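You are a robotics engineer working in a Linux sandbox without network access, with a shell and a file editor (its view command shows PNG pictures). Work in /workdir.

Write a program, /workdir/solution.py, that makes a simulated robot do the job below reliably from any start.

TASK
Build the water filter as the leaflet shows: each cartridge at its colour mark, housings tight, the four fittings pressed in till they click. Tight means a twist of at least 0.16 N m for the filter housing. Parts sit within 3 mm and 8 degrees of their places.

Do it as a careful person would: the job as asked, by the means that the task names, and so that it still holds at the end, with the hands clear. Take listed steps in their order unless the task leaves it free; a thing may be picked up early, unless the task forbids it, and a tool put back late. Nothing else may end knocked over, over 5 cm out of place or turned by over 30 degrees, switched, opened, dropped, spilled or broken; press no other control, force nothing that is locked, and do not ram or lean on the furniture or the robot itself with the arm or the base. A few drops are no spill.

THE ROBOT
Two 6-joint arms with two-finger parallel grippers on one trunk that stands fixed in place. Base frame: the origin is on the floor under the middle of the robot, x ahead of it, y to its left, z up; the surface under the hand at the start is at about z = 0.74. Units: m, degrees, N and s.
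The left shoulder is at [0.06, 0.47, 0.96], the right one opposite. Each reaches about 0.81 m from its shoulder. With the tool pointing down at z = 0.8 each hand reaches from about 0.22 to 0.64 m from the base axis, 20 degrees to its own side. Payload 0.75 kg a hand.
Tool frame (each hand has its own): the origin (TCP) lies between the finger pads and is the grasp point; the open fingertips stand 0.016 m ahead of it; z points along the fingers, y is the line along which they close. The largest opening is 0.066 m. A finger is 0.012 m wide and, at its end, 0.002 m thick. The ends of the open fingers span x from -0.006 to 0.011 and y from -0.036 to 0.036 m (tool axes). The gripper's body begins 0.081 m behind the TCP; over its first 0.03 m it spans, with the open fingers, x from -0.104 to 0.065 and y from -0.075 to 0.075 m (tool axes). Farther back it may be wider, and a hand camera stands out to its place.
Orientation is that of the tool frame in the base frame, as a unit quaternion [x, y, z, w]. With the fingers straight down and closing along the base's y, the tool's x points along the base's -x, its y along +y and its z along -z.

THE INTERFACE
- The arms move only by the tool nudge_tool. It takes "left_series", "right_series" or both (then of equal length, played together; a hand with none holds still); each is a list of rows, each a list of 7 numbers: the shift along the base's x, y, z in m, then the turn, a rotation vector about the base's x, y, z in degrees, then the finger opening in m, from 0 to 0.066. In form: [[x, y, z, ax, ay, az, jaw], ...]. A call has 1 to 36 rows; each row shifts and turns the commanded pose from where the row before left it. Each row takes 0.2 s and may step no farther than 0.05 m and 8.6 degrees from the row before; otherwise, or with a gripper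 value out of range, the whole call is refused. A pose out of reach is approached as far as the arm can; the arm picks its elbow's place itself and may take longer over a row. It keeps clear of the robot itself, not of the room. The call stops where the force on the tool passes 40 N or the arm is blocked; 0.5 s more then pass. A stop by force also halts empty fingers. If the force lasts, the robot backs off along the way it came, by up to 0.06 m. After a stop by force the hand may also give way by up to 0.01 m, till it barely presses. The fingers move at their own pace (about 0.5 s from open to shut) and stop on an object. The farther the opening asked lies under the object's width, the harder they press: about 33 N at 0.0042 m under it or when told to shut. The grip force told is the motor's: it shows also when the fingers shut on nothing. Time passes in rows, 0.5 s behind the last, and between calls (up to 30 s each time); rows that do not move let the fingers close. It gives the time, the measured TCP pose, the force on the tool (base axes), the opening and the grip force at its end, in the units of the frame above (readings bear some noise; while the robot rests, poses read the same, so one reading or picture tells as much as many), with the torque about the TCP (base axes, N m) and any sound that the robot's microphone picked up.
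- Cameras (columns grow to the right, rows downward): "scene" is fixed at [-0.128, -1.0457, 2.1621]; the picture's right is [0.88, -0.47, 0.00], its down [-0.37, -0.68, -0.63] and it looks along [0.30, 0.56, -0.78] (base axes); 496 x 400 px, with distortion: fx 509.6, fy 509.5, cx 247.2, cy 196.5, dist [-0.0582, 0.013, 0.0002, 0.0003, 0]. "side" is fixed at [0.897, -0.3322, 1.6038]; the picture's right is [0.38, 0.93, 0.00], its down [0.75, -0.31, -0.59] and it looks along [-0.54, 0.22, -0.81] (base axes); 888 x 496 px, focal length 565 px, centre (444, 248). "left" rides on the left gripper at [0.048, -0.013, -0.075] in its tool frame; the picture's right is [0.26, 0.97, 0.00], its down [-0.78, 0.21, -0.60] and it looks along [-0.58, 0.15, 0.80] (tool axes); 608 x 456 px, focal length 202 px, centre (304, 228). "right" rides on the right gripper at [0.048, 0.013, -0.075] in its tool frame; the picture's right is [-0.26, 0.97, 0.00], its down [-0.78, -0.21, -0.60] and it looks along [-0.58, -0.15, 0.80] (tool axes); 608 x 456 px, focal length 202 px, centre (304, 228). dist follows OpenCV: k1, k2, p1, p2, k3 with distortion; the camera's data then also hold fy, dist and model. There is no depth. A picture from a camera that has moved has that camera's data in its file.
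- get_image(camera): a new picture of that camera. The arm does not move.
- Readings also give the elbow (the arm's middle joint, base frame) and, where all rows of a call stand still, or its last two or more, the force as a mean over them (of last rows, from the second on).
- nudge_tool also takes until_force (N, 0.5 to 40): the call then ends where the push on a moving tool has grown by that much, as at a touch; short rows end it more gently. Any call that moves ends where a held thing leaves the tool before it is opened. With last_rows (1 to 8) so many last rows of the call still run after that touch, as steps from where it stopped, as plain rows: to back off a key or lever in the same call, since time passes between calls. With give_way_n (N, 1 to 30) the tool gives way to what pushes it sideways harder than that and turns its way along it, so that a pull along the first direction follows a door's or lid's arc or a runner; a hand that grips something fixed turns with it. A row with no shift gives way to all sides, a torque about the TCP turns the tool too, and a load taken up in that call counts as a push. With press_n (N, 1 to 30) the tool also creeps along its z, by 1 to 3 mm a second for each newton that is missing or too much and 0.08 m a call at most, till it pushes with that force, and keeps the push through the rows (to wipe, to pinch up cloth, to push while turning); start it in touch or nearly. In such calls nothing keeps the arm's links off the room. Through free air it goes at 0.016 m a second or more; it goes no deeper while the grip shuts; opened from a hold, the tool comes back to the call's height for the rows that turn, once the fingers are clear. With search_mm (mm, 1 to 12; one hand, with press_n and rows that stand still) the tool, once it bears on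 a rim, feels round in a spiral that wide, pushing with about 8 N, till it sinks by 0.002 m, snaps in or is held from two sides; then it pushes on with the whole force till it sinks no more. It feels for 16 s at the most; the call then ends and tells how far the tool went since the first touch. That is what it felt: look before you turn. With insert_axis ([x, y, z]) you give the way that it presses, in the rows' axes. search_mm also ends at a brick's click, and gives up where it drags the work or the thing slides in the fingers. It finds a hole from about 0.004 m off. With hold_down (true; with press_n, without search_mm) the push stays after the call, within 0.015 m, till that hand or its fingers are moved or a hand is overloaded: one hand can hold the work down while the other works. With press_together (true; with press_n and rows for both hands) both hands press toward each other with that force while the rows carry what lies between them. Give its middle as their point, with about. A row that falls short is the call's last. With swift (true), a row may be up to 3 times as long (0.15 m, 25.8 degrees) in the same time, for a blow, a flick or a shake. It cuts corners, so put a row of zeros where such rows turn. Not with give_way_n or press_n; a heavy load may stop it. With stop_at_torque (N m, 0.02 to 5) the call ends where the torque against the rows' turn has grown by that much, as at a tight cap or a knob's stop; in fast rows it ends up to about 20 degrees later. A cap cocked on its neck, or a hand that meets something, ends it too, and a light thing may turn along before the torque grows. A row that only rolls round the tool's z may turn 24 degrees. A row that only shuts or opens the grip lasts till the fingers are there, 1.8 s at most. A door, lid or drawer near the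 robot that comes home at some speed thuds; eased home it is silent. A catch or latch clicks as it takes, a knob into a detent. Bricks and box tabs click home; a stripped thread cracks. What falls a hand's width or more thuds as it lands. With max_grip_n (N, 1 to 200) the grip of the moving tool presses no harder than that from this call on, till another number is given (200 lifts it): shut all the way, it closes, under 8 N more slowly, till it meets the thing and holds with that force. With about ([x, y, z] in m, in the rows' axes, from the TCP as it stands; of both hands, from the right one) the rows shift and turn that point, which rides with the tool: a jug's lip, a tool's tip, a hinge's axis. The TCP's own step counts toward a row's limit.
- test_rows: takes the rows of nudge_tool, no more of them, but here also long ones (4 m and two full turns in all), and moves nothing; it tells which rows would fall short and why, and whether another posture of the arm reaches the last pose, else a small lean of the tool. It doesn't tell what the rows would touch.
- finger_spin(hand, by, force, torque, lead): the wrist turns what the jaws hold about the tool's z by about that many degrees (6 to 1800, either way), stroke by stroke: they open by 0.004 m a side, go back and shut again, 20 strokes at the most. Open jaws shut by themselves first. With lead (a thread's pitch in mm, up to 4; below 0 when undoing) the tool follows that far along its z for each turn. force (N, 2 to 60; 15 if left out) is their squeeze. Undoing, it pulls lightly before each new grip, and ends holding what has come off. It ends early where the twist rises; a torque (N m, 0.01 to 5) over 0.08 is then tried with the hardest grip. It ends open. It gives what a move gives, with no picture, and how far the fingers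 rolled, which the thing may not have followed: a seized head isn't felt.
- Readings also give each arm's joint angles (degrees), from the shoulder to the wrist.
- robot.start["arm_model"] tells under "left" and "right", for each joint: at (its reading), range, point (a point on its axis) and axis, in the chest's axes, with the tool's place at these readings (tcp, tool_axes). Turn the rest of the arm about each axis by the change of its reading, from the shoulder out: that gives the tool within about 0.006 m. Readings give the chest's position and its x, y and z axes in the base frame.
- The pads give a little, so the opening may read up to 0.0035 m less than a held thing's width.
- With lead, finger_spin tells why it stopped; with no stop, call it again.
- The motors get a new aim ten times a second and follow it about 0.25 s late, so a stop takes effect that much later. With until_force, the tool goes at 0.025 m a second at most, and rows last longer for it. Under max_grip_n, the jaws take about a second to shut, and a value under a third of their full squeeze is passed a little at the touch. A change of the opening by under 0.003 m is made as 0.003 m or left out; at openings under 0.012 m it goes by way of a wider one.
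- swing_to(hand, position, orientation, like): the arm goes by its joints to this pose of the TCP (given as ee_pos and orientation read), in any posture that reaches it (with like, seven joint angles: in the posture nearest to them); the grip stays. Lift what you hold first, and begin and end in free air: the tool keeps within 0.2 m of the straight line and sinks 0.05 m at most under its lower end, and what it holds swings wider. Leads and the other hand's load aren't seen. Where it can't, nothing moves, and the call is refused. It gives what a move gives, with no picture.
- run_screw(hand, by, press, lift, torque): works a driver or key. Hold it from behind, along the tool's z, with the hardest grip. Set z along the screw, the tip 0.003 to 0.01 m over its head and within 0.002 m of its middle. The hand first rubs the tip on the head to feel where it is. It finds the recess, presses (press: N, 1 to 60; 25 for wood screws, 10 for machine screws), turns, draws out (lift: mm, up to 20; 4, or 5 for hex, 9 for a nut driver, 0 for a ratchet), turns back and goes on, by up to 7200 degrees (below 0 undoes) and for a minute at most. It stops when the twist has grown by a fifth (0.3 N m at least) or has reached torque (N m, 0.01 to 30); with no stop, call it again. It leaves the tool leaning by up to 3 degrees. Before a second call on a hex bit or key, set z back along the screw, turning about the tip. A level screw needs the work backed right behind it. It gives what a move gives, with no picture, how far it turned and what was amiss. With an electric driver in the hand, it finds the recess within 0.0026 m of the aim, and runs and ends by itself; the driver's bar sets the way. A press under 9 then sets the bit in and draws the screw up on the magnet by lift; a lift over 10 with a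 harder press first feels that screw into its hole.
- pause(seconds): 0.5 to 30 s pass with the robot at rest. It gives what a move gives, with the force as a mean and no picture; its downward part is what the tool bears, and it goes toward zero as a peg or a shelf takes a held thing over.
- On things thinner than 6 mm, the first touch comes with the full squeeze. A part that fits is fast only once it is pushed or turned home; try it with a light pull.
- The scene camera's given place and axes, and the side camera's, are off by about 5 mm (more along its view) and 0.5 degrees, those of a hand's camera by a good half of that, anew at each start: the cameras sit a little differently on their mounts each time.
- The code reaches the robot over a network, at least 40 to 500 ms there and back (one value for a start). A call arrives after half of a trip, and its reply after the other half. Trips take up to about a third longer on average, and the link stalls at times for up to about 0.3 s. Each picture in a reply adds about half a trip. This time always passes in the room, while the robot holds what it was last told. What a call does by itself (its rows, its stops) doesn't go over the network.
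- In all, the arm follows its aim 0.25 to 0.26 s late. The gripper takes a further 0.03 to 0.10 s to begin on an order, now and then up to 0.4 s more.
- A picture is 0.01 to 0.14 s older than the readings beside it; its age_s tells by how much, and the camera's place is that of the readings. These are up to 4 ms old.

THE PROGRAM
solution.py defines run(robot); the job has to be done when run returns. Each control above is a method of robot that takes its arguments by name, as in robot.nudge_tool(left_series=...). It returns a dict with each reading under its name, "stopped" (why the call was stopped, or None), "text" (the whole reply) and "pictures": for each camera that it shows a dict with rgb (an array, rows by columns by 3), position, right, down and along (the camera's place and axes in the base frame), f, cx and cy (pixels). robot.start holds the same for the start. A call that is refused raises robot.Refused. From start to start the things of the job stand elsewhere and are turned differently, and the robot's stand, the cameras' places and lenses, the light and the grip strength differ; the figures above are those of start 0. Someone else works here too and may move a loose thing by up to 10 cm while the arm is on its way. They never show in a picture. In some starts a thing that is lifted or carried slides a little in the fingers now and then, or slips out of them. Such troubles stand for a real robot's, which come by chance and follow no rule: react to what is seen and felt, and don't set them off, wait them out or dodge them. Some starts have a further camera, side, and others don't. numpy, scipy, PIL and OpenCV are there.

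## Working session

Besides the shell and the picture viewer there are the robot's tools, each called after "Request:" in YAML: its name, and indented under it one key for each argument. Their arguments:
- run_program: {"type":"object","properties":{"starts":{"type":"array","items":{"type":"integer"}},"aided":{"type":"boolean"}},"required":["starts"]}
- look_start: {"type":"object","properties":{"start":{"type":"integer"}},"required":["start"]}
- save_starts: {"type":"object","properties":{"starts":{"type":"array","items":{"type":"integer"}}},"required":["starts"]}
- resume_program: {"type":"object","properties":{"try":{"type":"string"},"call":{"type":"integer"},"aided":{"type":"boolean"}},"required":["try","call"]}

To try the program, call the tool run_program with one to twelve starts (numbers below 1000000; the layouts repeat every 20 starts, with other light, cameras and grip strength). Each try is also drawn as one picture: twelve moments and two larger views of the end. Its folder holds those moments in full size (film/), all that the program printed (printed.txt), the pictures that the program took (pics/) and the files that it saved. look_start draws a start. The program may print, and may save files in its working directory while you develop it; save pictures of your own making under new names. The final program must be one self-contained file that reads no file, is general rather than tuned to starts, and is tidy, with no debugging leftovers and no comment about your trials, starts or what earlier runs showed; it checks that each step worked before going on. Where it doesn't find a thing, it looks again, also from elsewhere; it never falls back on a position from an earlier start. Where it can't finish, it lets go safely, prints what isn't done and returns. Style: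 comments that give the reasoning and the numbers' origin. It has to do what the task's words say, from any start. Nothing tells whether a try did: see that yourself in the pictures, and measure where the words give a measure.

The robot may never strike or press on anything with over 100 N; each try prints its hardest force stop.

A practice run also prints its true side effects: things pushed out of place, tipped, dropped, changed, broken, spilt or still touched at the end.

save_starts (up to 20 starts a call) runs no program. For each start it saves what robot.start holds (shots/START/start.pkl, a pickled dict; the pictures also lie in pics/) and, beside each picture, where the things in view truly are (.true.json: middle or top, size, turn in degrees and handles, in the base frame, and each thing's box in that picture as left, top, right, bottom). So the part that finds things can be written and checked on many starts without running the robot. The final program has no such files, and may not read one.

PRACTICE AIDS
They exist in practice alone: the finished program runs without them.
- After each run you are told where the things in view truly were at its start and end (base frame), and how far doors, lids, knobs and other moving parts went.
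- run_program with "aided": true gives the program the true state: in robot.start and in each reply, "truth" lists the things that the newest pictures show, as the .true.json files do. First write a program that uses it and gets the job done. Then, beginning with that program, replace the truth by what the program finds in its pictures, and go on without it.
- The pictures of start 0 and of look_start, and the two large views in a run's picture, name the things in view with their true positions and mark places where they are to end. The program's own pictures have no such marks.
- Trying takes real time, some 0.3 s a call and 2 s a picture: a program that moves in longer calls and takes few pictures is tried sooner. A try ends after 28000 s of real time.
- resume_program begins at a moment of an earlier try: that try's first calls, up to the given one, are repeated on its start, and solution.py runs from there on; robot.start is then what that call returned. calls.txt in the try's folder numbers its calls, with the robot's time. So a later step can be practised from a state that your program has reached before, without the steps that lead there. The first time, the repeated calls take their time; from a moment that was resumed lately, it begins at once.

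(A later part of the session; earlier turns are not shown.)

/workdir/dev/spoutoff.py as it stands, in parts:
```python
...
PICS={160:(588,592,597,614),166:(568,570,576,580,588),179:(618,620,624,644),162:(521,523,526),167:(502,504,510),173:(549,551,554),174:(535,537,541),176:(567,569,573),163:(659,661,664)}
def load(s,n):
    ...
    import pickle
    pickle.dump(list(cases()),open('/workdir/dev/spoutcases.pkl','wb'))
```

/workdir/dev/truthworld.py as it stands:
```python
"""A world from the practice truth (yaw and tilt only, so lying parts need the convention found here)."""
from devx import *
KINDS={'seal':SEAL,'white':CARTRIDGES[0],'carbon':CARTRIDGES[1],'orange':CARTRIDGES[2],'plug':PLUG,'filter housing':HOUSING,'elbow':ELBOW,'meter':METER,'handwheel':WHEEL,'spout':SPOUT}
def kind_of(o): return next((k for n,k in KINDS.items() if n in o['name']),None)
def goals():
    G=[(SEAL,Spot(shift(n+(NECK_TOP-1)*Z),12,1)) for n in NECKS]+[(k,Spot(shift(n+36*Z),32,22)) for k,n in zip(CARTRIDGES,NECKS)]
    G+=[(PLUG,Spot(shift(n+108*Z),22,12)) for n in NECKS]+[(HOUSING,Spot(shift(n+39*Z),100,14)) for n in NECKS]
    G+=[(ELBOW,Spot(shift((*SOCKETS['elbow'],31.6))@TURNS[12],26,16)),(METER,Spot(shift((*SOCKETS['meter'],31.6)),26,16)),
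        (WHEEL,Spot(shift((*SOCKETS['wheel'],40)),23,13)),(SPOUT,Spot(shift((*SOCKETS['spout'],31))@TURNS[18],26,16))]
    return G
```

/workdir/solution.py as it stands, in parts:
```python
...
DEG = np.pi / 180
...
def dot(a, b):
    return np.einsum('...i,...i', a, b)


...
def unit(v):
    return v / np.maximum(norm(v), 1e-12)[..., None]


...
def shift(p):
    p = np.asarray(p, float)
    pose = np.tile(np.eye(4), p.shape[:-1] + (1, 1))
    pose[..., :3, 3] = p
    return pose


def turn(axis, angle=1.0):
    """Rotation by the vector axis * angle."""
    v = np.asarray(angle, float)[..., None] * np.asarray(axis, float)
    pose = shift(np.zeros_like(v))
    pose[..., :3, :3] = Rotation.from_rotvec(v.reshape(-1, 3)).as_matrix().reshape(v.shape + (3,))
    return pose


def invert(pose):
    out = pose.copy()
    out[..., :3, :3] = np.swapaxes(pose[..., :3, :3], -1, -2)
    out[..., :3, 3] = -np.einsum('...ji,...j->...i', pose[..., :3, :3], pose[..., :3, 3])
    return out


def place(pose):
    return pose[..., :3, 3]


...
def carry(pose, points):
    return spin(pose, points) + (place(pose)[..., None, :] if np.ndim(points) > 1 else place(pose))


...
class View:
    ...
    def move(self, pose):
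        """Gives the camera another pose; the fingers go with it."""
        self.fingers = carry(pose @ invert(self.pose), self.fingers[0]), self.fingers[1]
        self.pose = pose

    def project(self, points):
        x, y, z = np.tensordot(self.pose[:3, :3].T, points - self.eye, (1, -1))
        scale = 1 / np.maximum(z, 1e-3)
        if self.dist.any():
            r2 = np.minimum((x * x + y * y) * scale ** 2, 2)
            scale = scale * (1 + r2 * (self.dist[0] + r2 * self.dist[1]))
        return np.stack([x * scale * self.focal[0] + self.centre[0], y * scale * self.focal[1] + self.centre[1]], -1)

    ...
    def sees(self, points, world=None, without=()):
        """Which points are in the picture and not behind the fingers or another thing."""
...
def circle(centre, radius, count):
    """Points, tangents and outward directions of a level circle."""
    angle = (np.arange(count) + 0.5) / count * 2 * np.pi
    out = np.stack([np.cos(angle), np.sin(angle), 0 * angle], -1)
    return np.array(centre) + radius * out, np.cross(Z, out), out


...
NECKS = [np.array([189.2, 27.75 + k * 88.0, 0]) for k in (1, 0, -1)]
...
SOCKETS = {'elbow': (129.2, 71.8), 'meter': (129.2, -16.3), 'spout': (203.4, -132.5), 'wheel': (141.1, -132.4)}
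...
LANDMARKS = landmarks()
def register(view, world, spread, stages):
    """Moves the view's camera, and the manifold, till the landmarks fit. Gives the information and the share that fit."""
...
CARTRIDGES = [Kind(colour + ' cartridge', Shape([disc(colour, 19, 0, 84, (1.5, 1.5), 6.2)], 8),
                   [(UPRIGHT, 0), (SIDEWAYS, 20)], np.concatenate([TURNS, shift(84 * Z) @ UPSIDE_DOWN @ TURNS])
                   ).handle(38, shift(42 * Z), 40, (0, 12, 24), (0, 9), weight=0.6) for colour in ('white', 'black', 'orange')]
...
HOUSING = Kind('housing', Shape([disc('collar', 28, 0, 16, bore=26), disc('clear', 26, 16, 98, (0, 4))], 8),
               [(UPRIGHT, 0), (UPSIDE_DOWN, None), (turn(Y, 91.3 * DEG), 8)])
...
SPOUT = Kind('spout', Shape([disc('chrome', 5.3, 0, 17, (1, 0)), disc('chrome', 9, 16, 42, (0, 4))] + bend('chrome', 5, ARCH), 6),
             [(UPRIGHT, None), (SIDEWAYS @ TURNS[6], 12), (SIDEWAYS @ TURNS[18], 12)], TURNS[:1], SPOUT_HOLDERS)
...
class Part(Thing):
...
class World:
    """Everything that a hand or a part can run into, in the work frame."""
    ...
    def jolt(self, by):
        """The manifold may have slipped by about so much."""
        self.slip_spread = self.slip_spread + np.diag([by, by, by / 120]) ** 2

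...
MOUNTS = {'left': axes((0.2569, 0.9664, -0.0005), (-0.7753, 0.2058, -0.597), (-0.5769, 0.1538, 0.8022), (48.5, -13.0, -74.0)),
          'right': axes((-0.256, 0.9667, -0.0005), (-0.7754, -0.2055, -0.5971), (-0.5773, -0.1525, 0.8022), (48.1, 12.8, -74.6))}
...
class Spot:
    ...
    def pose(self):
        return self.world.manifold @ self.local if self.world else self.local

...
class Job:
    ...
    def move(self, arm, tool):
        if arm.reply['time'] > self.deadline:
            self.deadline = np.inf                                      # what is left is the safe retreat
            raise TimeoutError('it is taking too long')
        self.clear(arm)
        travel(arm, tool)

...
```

View /workdir/spoutfit.png

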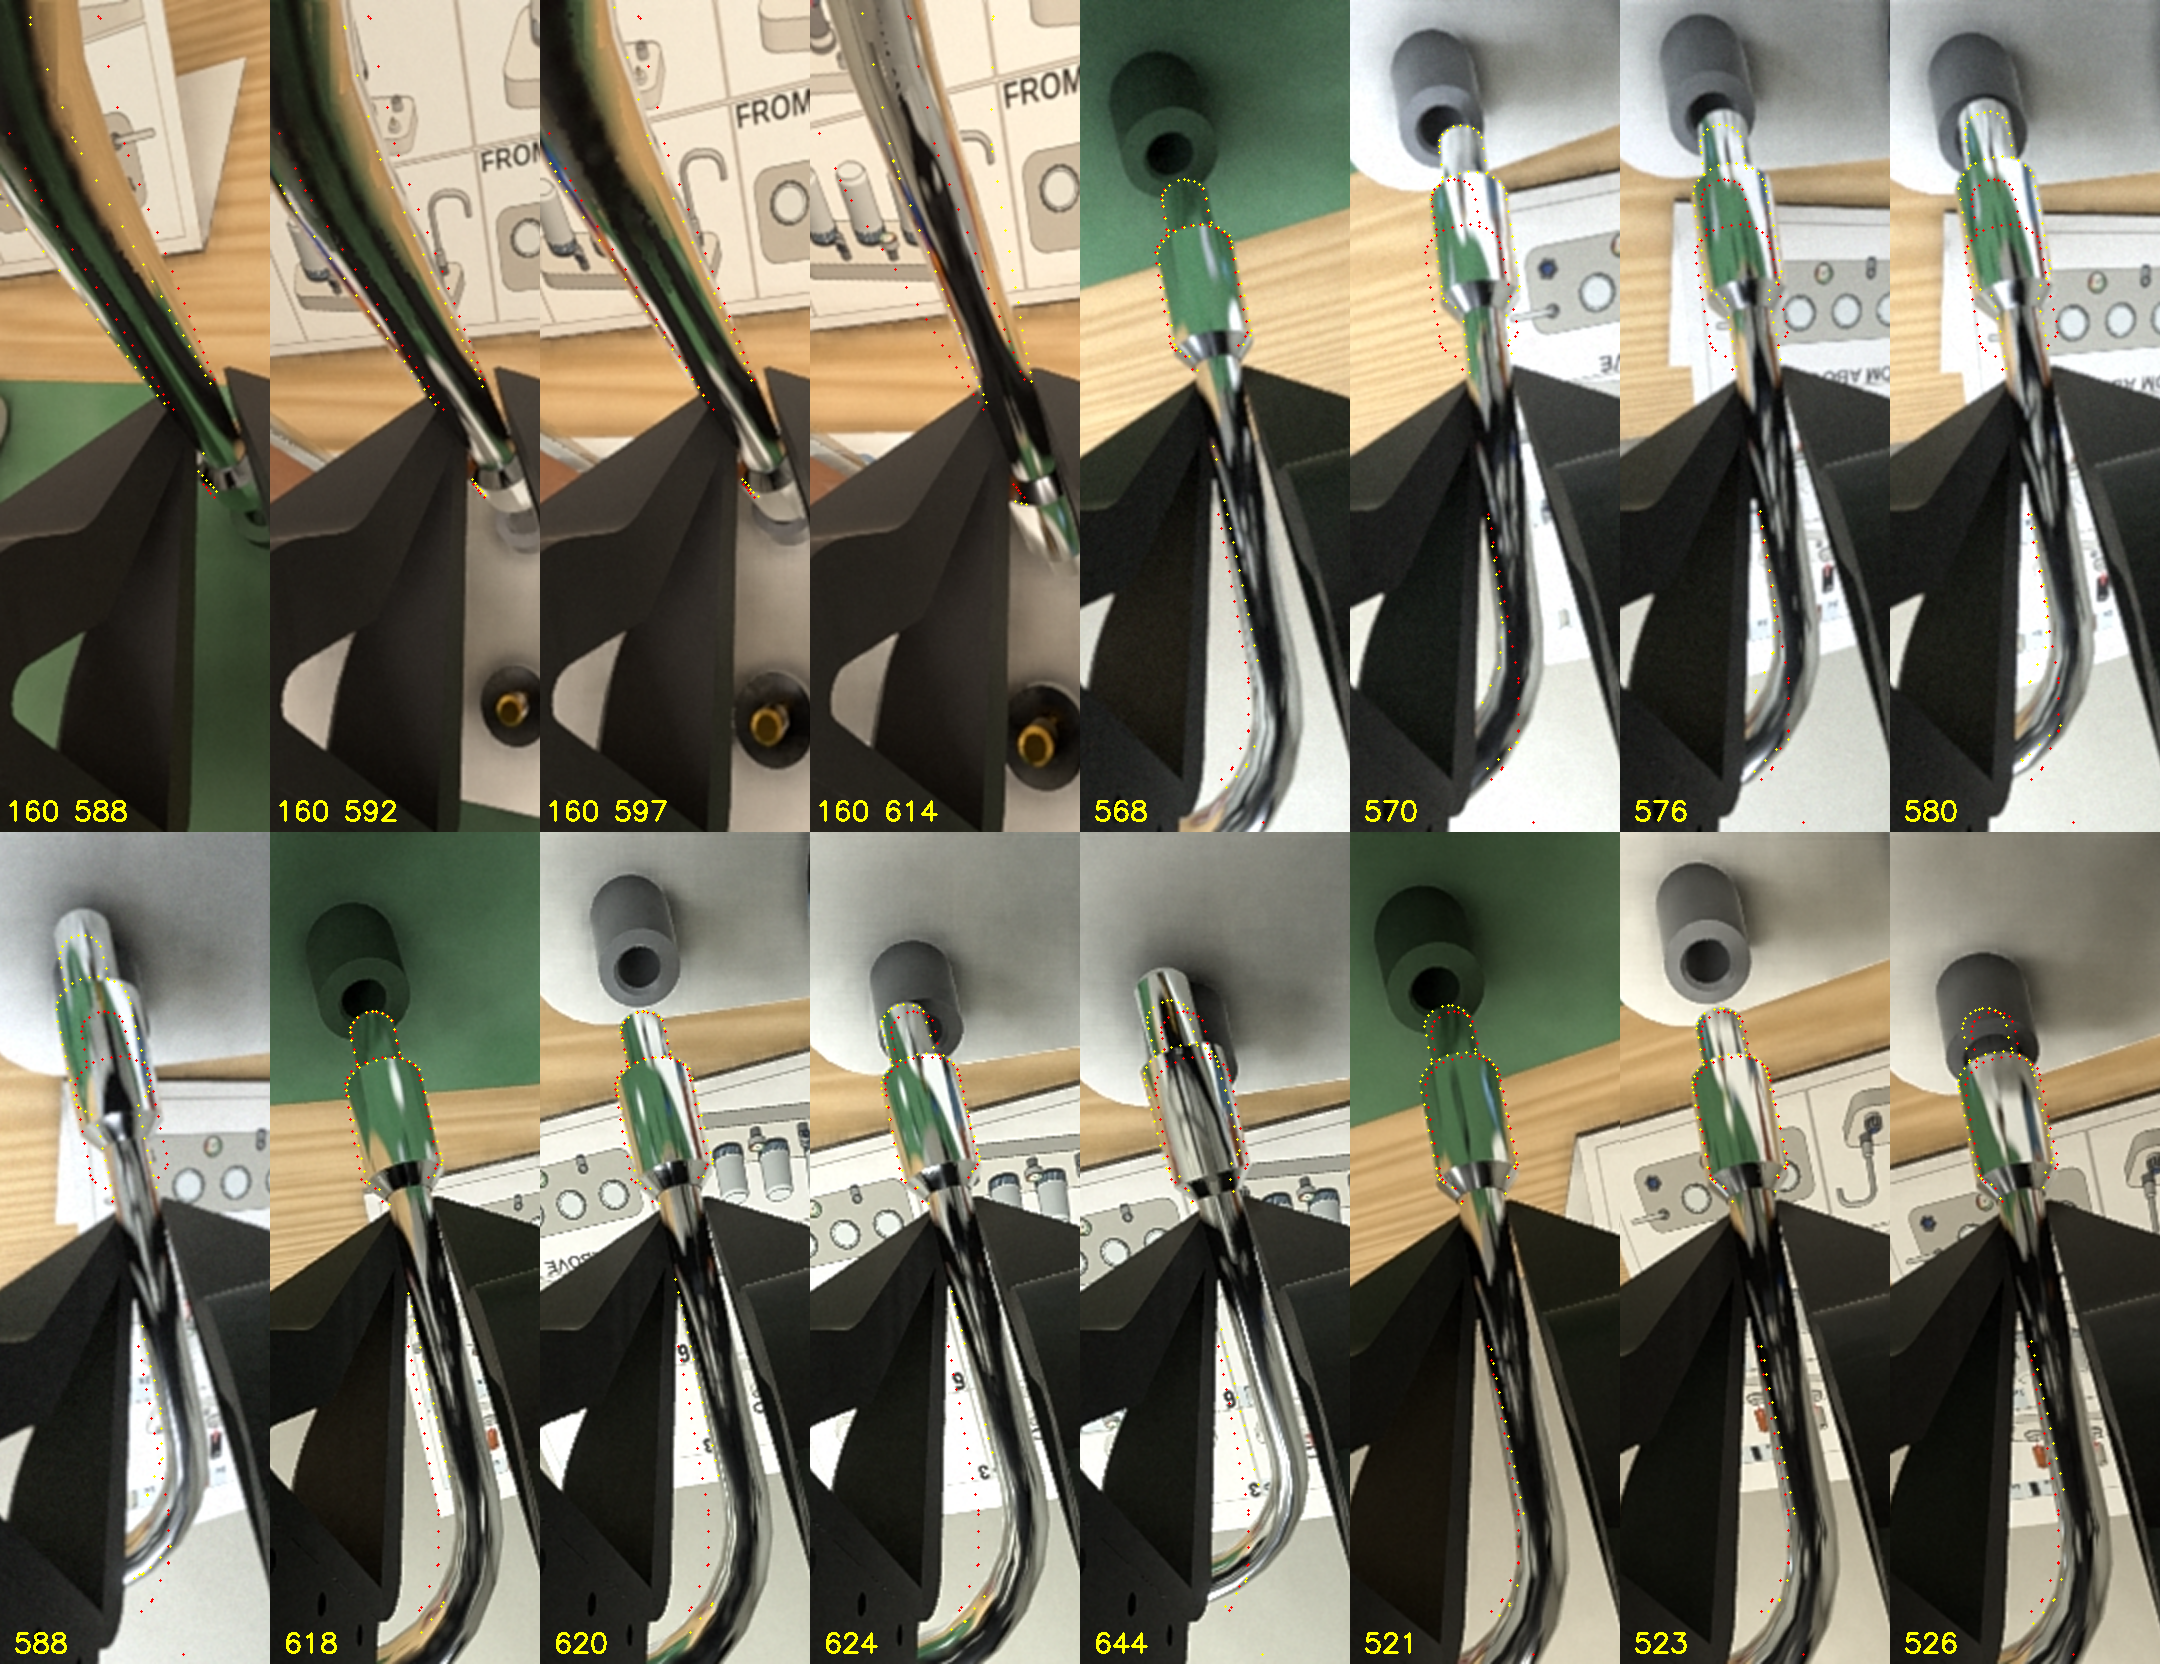

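```bash
cd /workdir/dev && cat > spoutoff3.py <<'E'
from spoutoff import *
import pickle
ims=[]
ROW={173:142,176:142,174:158}
for r in (102,141,142,156,157,158,159,176,177,193,430,447): print(r,SPOUT.grasps[r,0][:3,0].round(2)*100,SPOUT.grasps[r,0][:3,2]*100,place(SPOUT.grasps[r,0]),SPOUT.cost[r] if hasattr(SPOUT,'cost') else '')
for s,n,v,w,sh,row in pickle.load(open('/workdir/dev/spoutcases.pkl','rb')):
    if n!=PICS[s][1]: continue
    row=ROW.get(s,row)
    for st in ([(5,(1.5,1),0)],[(12,(3,2,1.5),500),(5,(1.5,1),0)]):
        w=World(w.stand); w.jolt(0.7)
        want=shift((*SOCKETS['spout'],69))@turn(Z,-92*DEG)
        v.move(want@SPOUT.grasps[row,0]@MOUNTS['right']); prior=v.pose
        w.parts=[Part(SPOUT,want)]+[Part(k,shift((*nk[:2],z))) for nk in NECKS for k,z in ((HOUSING,40),(CARTRIDGES[0],36))]
        pts=LANDMARKS[0]; use=v.sees(pts,w)&((LANDMARKS[4]==0)|(LANDMARKS[4]*dot(unit(v.eye-pts),LANDMARKS[2])>0.05))
        info,share=register(v,w,np.diag([1.5,1.5,1.5,.7*DEG,.7*DEG,.7*DEG])**2,st)
        sp=v.pose@invert(prior)@want
        print(s,n,row,len(st),'n',use.sum(),f'share {share:.2f}','tip-socket',place(invert(w.manifold)@sp)-place(want))
    im=cv2.resize((v.image[:,:,::-1]*255).astype(np.uint8),None,fx=1.5,fy=1.5,interpolation=cv2.INTER_CUBIC)
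    p=np.where(LANDMARKS[5][:,None],carry(w.manifold,pts),pts)
    for x,y in v.project(p[use]): cv2.circle(im,(int((x+.5)*1.5),int((y+.5)*1.5)),1,(0,0,255),-1)
    cv2.putText(im,f'{s}',(155,30 if s!=160 else 250),0,0.9,(0,255,255),2); ims.append(im[:330,150:750] if s!=160 else im[220:550,150:750])
cv2.imwrite('/workdir/spoutreg.png',np.vstack([np.hstack(ims[i:i+3]) for i in (0,3,6)]))
E
python3 spoutoff3.py; grep -n "^class Kind" -A26 ../solution.py; sed -n 1,132p hx.py | cut -c1-220
```

```text
102 [   0.    0. -100.] [  0. 100.   0.] [-0. -3. 60.] 0.4236834073711714
141 [ -0. -50. -87.] [  0.   86.6 -50. ] [-0.  -1.1 61.1] 0.2383879929090902
142 [ 13. -48. -87.] [-22.4  83.7 -50. ] [ 0.3 -1.1 61.1] 0.2383879929090902
156 [-35. -61. -71.] [ 35.4  61.2 -70.7] [-0.  -0.  61.2] 0.1751822684424328
157 [-18. -68. -71.] [ 18.3  68.3 -70.7] [-0.  -0.  61.2] 0.1751822684424328
158 [ -0. -71. -71.] [  0.   70.7 -70.7] [-0.  -0.  61.2] 0.1751822684424328
159 [ 18. -68. -71.] [-18.3  68.3 -70.7] [ 0.  -0.  61.2] 0.1751822684424328
176 [35. 61. 71.] [ 35.4  61.2 -70.7] [-2.1 -3.7 57. ] 0.28367270458990573
177 [18. 68. 71.] [ 18.3  68.3 -70.7] [-1.1 -4.1 57. ] 0.28367270458990573
193 [-13.  48.  87.] [-22.4  83.7 -50. ] [ 1.1 -4.  55.9] 0.3432122559476389
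430 [ -0. -50. -87.] [  0.   86.6 -50. ] [-0.  -7.2 64.6] 5.4906978841650655
447 [ -0. -71. -71.] [  0.   70.7 -70.7] [-0.  -4.9 66.2] 5.44541317248425
160 592 193 1 n 100 share 0.04 tip-socket [ 0.6 -0.1  0.2]
160 592 193 2 n 100 share 0.13 tip-socket [-0.4 -0.5 -0.6]
166 570 158 1 n 70 share 0.83 tip-socket [-0.7 -0.3 -1.5]
166 570 158 2 n 70 share 0.80 tip-socket [-0.5 -0.4 -2.1]
179 620 159 1 n 65 share 0.12 tip-socket [-2.4 -1.1  1.6]
179 620 159 2 n 65 share 0.79 tip-socket [-3.6 -2.4 -1.2]
162 523 158 1 n 70 share 0.69 tip-socket [ 0.   0.6 -2.6]
162 523 158 2 n 70 share 0.84 tip-socket [ 0.5  0.6 -3.6]
167 504 158 1 n 70 share 0.85 tip-socket [ 2.  -0.2 -2. ]
167 504 158 2 n 70 share 0.85 tip-socket [ 1.9 -0.2 -1.9]
173 551 142 1 n 47 share 0.14 tip-socket [-1.6 -0.5 -0. ]
173 551 142 2 n 47 share 0.21 tip-socket [-2.8 -1.1 -1.6]
174 537 158 1 n 70 share 0.84 tip-socket [-1.2 -0.1  2. ]
174 537 158 2 n 70 share 0.85 tip-socket [-1.2 -0.1  2. ]
176 569 142 1 n 47 share 0.12 tip-socket [-1.   0.5 -0.5]
176 569 142 2 n 47 share 0.13 tip-socket [-2.7 -3.2 -1.1]
163 661 159 1 n 65 share 0.25 tip-socket [-0.2 -0.3 -0.5]
163 661 159 2 n 65 share 0.82 tip-socket [-4.  -3.6 -2.2]
540:class Kind:
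541-    """A kind of part: its shape, the poses it can rest in, and a table of the ways to take it.
542-
543-    Grasps are tool poses in the part's frame; those that differ only by the part's symmetry share a row.
544-    """
545-
546-    def __init__(self, name, shape, rests, symmetry=TURNS, holders=()):
547-        self.name, self.shape, self.rests, self.symmetry, self.holders = name, shape, rests, symmetry, holders
548-        self.rows = []
549-        # Points that tell two poses apart: the ends of the axis, and one beside it unless the part is round.
550-        self.round = norm(shape.middle[:2]) < 1
551-        self.marks = np.array([0 * Z, shape.height * Z, shape.middle * [2.5, 2.5, 1]])
552-
553-    def add(self, rows):
554-        """Rows are (grasp, width, opening, way back till the fingers are clear, cost)."""
555-        self.rows += rows
556-        grasps, self.width, self.jaw, self.back, self.cost = map(np.array, zip(*self.rows))
557-        self.grasps = self.symmetry @ grasps[:, None]
558-        return self
559-
560-    def handle(self, width, frame, half, heights, depths, turns=TURNS[:1], weight=0.0, cost=0.0):
561-        """Adds grasps across a stretch of a frame's z: at these heights, so far towards the fingertips, at any lean.
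562-
563-        A short line of contact costs more, and so does a heavy part's lever: either lets it pivot in the pads.
564-        """
565-        stretch = carry(frame, np.linspace(-half, half, 41)[:, None] * Z)
566-        rows = []
"""Practice harness: logs what the job does against the truth, and keeps checkpoints."""
import os,io,traceback
os.environ['OMP_NUM_THREADS']=os.environ['OPENBLAS_NUM_THREADS']='1'
from devx import *
from truthworld import kind_of
cv2.setNumThreads(1)
ALL={k.name:k for k in CARTRIDGES+[SEAL,PLUG,HOUSING,ELBOW,METER,WHEEL,SPOUT]}
class S: R=None; ts=None; tag='x'; deep=0; verbose=False; fits=[]
def f1(v): return '['+' '.join('%.1f'%x for x in np.ravel(v))+']'
def tilt(p): return np.arccos(np.clip(p[2,2],-1,1))/DEG
def tell(part):
    """Truth minus belief."""
    if S.ts is None: return 'B%s t%.0f y%.0f'%(f1(part.middle),tilt(part.pose),heading(part.pose)/DEG)
    c=[o for o in truths(S.R,S.ts) if kind_of(o) is part.kind]
    if not c: return 'unseen'
    o=min(c,key=lambda o:norm(o['p']-part.middle)); extra={k:v for k,v in o.items() if k not in ('name','centre','size','yaw','tilt','foot_top_z','box','p')}
    return 'T-B%s t%s/%.0f%s%s'%(f1(o['p']+[.45,-.45,0]-part.middle),o['tilt'],tilt(part.pose),'' if part.kind.round and part.kind not in (METER,HOUSING) else ' y%d/%.0f'%(o['yaw'],np.arctan2(part.pose[1,0],part.pose[0,0
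def tip(a): c,r=hand_balls(a.tool(),a.width); return (c[:,2]-r)[r<5].min()-NECK_TOP
def L(*a): log('#%d t%.0f'%(S.R.n,S.R.t),*a)
def extra(r):
    known=('stops so far','time','stopped','text','truth','pictures','chest')
    ex={k:v for k,v in r.items() if not k.startswith(('left_','right_')+known) and 'joints allow' not in k}
    return (' STOP '+r['stopped'] if r['stopped'] else '')+(' '+str(ex) if ex else '')
def hookup(owner,name,after=None,before=None):
    f=getattr(owner,name)
    def g(*a,**k):
        if before: before(*a,**k)
        t=time.process_time(); r=f(*a,**k); S.dt=time.process_time()-t
        if after: after(r,*a,**k)
        return r
    setattr(owner,name,g)
def onlook(v,a):
    v.tool=v.pose@invert(a.mount())
    pickle.dump((S.tag,v.pose,v.tool,(v.image*255+.5).astype(np.uint8),truths(S.R,S.ts) if S.ts is not None else [],v.fingers,[(p.kind.name,p.pose,p.fitted) for p in a.world.parts],a.part and a.world.parts.index(a.part),
    if v.share<.5: L('  LOW share %.2f'%v.share)
def onsend(r,a,*x,**k):
    if extra(a.reply) or S.verbose: L('  sent',a.name[0],k or '',extra(a.reply))
D6=np.repeat([1,DEG],3)
def install():
    hookup(lib.Arm,'look',onlook); hookup(lib.Arm,'send',onsend)
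    hookup(lib,'inspect',lambda v,a:L('  inhand','%.2f/%.2f/%.2f'%(S.fits[-6],S.fits[-5],max(S.fits[-4:])) if a.part.kind is not SPOUT else '-','at',f1(place(a.part.pose)),'moved',f1(a.part.middle-S.mid),tell(a.part),'w%
    hookup(lib,'push',lambda r,a,T,force,*x,**k:L('  push',force,'err',f1(difference(a.tool(),T)/D6),tell(a.part),'Fz%.1f'%a.reply[a.name+'_contact_force'][2],'tip %.1f'%tip(a) if a.part.kind is SEAL else ''))
    hookup(lib.Arm,'hold',lambda r,a,p:L('  hold w%.1f'%a.width,'lean %.0f'%(180-tilt(a.tool())),tell(p)))
    hookup(lib,'let_go',lambda r,a,*x:L('  let go'))
    hookup(lib,'route',lambda r,w,arms,part,*x,**k:S.deep or L(' route',part.kind.name[:6],'%.1f'%r[0],r[1].name,'row',r[2],[(place(s.pose).round().astype(int).tolist(),round(tilt(s.pose))) for s in r[3][:-1]] or '','%.0
    hookup(lib,'best_stroke',lambda r,*x:L('  stroke',r[0].name,'lean %.0f'%(180-tilt(r[1])),'z %.0f'%r[1][2,3],'angle %.0f'%(r[2]/DEG)))
    hookup(lib,'sweep',lambda r,a,seat,g,to,turned,*x,**k:r>0 and L('  sweep %.0f+%.0f'%(turned/DEG,r/DEG),'Tz',a.twist,'F',f1(a.reply[a.name+'_contact_force']),'w%.1f'%a.width,tell(S.part),'slip',f1(a.world.slip/[1,1,DE
    hookup(lib.Job,'confirm',lambda r,j,p,v:L('  confirm',r,'%.2f'%S.pres,'moved',f1(p.middle-S.mid),tell(p)),lambda j,p,v:setattr(S,'mid',p.middle))
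    hookup(lib.Job,'hunt',lambda r,j,p,*x:L('  hunted',p.kind.name,'q%.2f'%p.quality,f1(p.middle),tell(p)))
    hookup(lib,'fit',lambda r,*a,**k:setattr(S,'fits',S.fits[-5:]+[r[0]])); hookup(lib,'presence',lambda r,*a:setattr(S,'pres',r))
    hookup(lib.Job,'gone',lambda r,j,p,v:r and L('  GONE',p.kind.name,tell(p)))
    hookup(lib,'best_tamp',None,lambda w,a,p,s:L('  TAMP q%.2f'%p.quality,f1(p.middle-place(s.pose)),tell(p)))
    hookup(lib,'tamp',lambda r,a,T:L('  tamped',a.name,'lean %.0f'%(180-tilt(T[0])),'align %.2f'%abs(unit((place(T[3])-place(T[4]))*[1,1,0])@T[0][:3,1]),tell(S.part)))
    hookup(lib.Job,'bed',lambda r,j,p,g:L('  bedded','q%.2f'%p.quality,f1(difference(p.pose,r.pose)/D6),tell(p),'slip',f1(j.world.slip/[1,1,DEG])))
    hookup(lib.Job,'seek',lambda r,j,p,v,*a,**k:S.tag!='survey' and L('   seek %d q%.2f'%(len(v),p.quality),f1(p.middle),tell(p)))
    hookup(lib.Job,'check',lambda r,j,a,p,s:L('  check','q%.2f'%p.quality,f1(difference(p.pose,s.pose)/D6),tell(p),'slip',f1(j.world.slip/[1,1,DEG])))
    hookup(lib.Job,'survey',lambda r,j:L('stock',' '.join('%s%.2f'%(p.kind.name[:3],p.quality) for p in j.world.parts),[k.name[:3] for k in j.marks or []]))
    hookup(lib.Job,'install',None,lambda j,p,g,k:(setattr(S,'part',p),L('STEP',S.tag,f1(p.middle),'tilt %.0f'%tilt(p.pose),'wall %.0f'%(time.time()-T0))))
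    hookup(lib.Job,'make_room',None,lambda j,p,*x:L(' make room for',p.kind.name))
    hookup(lib.Job,'recover',None,lambda j:L(' recover'))
    def persist(j,action,*a):
        def told(*b):
            try: return action(*b)
            except (ValueError,S.R.Refused): L('TROUBLE',traceback.format_exc()); raise
        return true_persist(j,told,*a)
    true_persist=lib.Job.persist; lib.Job.persist=persist
    f=lib.Job.possible
    def possible(*a):
        S.deep+=1
        try: return f(*a)
        finally: S.deep-=1
    lib.Job.possible=possible
    def init(s,*a): Exception.__init__(s,*a); S.deep or S.R is None or L('TROUBLE',*a)
    lib.Trouble.__init__=init
T0=time.time()
class Late(BaseException): pass
def cap(seconds):
    def late(*a,**k):
        if time.time()-T0>seconds: raise Late()
    hookup(lib.Arm,'send',None,late)
def steps(job,chosen,after=None):
    """Runs these steps; goes on after trouble if the hands are empty."""
    try:
        for n in chosen:
            step=job.steps()[n]; S.tag='%s%d'%(step[0].name[:3],n); t=S.R.t
            try: job.do(*step); L('DONE',S.tag,'in %.0f'%(S.R.t-t))
            except Exception as e:
                L('FAILED',S.tag,traceback.format_exc() if not isinstance(e,Trouble) else e)
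                job.recover()
            checkpoint(job,str(n+1))
            if after: after(job,n)
        job.park(*job.arms)
    except Late: L('LATE')
    except Exception: L('ABORT',traceback.format_exc())
    L('END cpu %.0f wall %.0f'%(time.process_time(),time.time()-T0))
class P(pickle.Pickler):
    def persistent_id(s,o):
        if isinstance(o,Kind): return 'K'+o.name
        if isinstance(o,Shape): return next(('S'+n for n,k in ALL.items() if k.shape is o),None)
        if isinstance(o,Rec): return 'R'
class U(pickle.Unpickler):
    def find_class(s,m,n): return (S.R.Refused if S.R else KeyboardInterrupt) if 'Refused' in n else super().find_class(m,n)
    def persistent_load(s,i): return S.R if i=='R' else ALL[i[1:]] if i[0]=='K' else ALL[i[1:]].shape
def checkpoint(job,name):
    with open('ck_%s.pkl'%name,'wb') as f: pickle.dump((S.R.n,S.ts),f); P(f).dump(job)
    L('CHECKPOINT',name)
def restore(robot,path):
    with open('/workdir/runs/'+path,'rb') as f:
        n,S.ts=pickle.load(f); S.R=robot and Rec(robot,n); return U(f).load()
def begin(robot):
    S.R=Rec(robot); S.ts=true_stand(robot.start) if 'truth' in robot.start else None; return S.R
START=int(re.findall(r'\d+',os.getcwd()+'0')[-1])//10
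def shot(f):
    """A kept view with the world as it was believed: view, world, held part."""
    tag,pose,tool,rgb,T,fingers,parts,held,slip,leaflet,gain=pickle.load(open(f,'rb'))
    v=View(dict(rgb=rgb,f=202.5,cx=304,cy=228),pose); v.tool,v.things,v.rgb,v.fingers,v.tag=tool,T,rgb,fingers,tag
    global W0
    if W0 is None: W0=World(true_stand(recs(f.split('/')[-2])[0][2]) if T else np.eye(4))
    W=W0; W.parts=[]; W.slide(slip); W.leaflet=leaflet
    for n,p,fitted in parts: W.parts.append(Part(ALL[n],p)); W.parts[-1].fitted=fitted
    balance(v,W,gain); return v,W,None if held is None else W.parts[held]
W0=None
def vfile(run,n): return min(glob.glob('/workdir/runs/%s/v_*'%run),key=lambda f:abs(int(f.split('/v_')[1][:4])-n-.1))
def crop(v,p,r,size=320,parts=()):
    d=norm(p-v.eye); z=unit(p-v.eye); x=unit(np.cross(v.pose[:3,1],z)); y=np.cross(z,x); g=np.linspace(-r,r,size)
    im=np.ascontiguousarray(cv2.remap(v.rgb,v.project(p+g[None,:,None]*x+g[:,None,None]*y).astype(np.float32),None,cv2.INTER_CUBIC)[...,::-1])
    for (shape,pose),c in zip(parts,((0,0,255),(0,255,0),(255,255,0))):
        Q=carry(pose,shape.outline(carry(invert(pose),v.eye))[0]); Q=Q[v.sees(Q)]
        for u in ((((Q-v.eye)*(d/dot(Q-v.eye,z))[...,None])@np.c_[x,y])/r+1)*(size-1)/2: cv2.circle(im,tuple(u.round().astype(int).tolist()),1,c,-1)
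    return im
def sheet(ims,cols=4,out='/tmp/p.png'):
    ims=list(ims); cols=min(cols,len(ims)); ims+=[0*ims[0]]*(-len(ims)%cols); cv2.imwrite(out,np.vstack([np.hstack(ims[k:k+cols]) for k in range(0,len(ims),cols)]))
```

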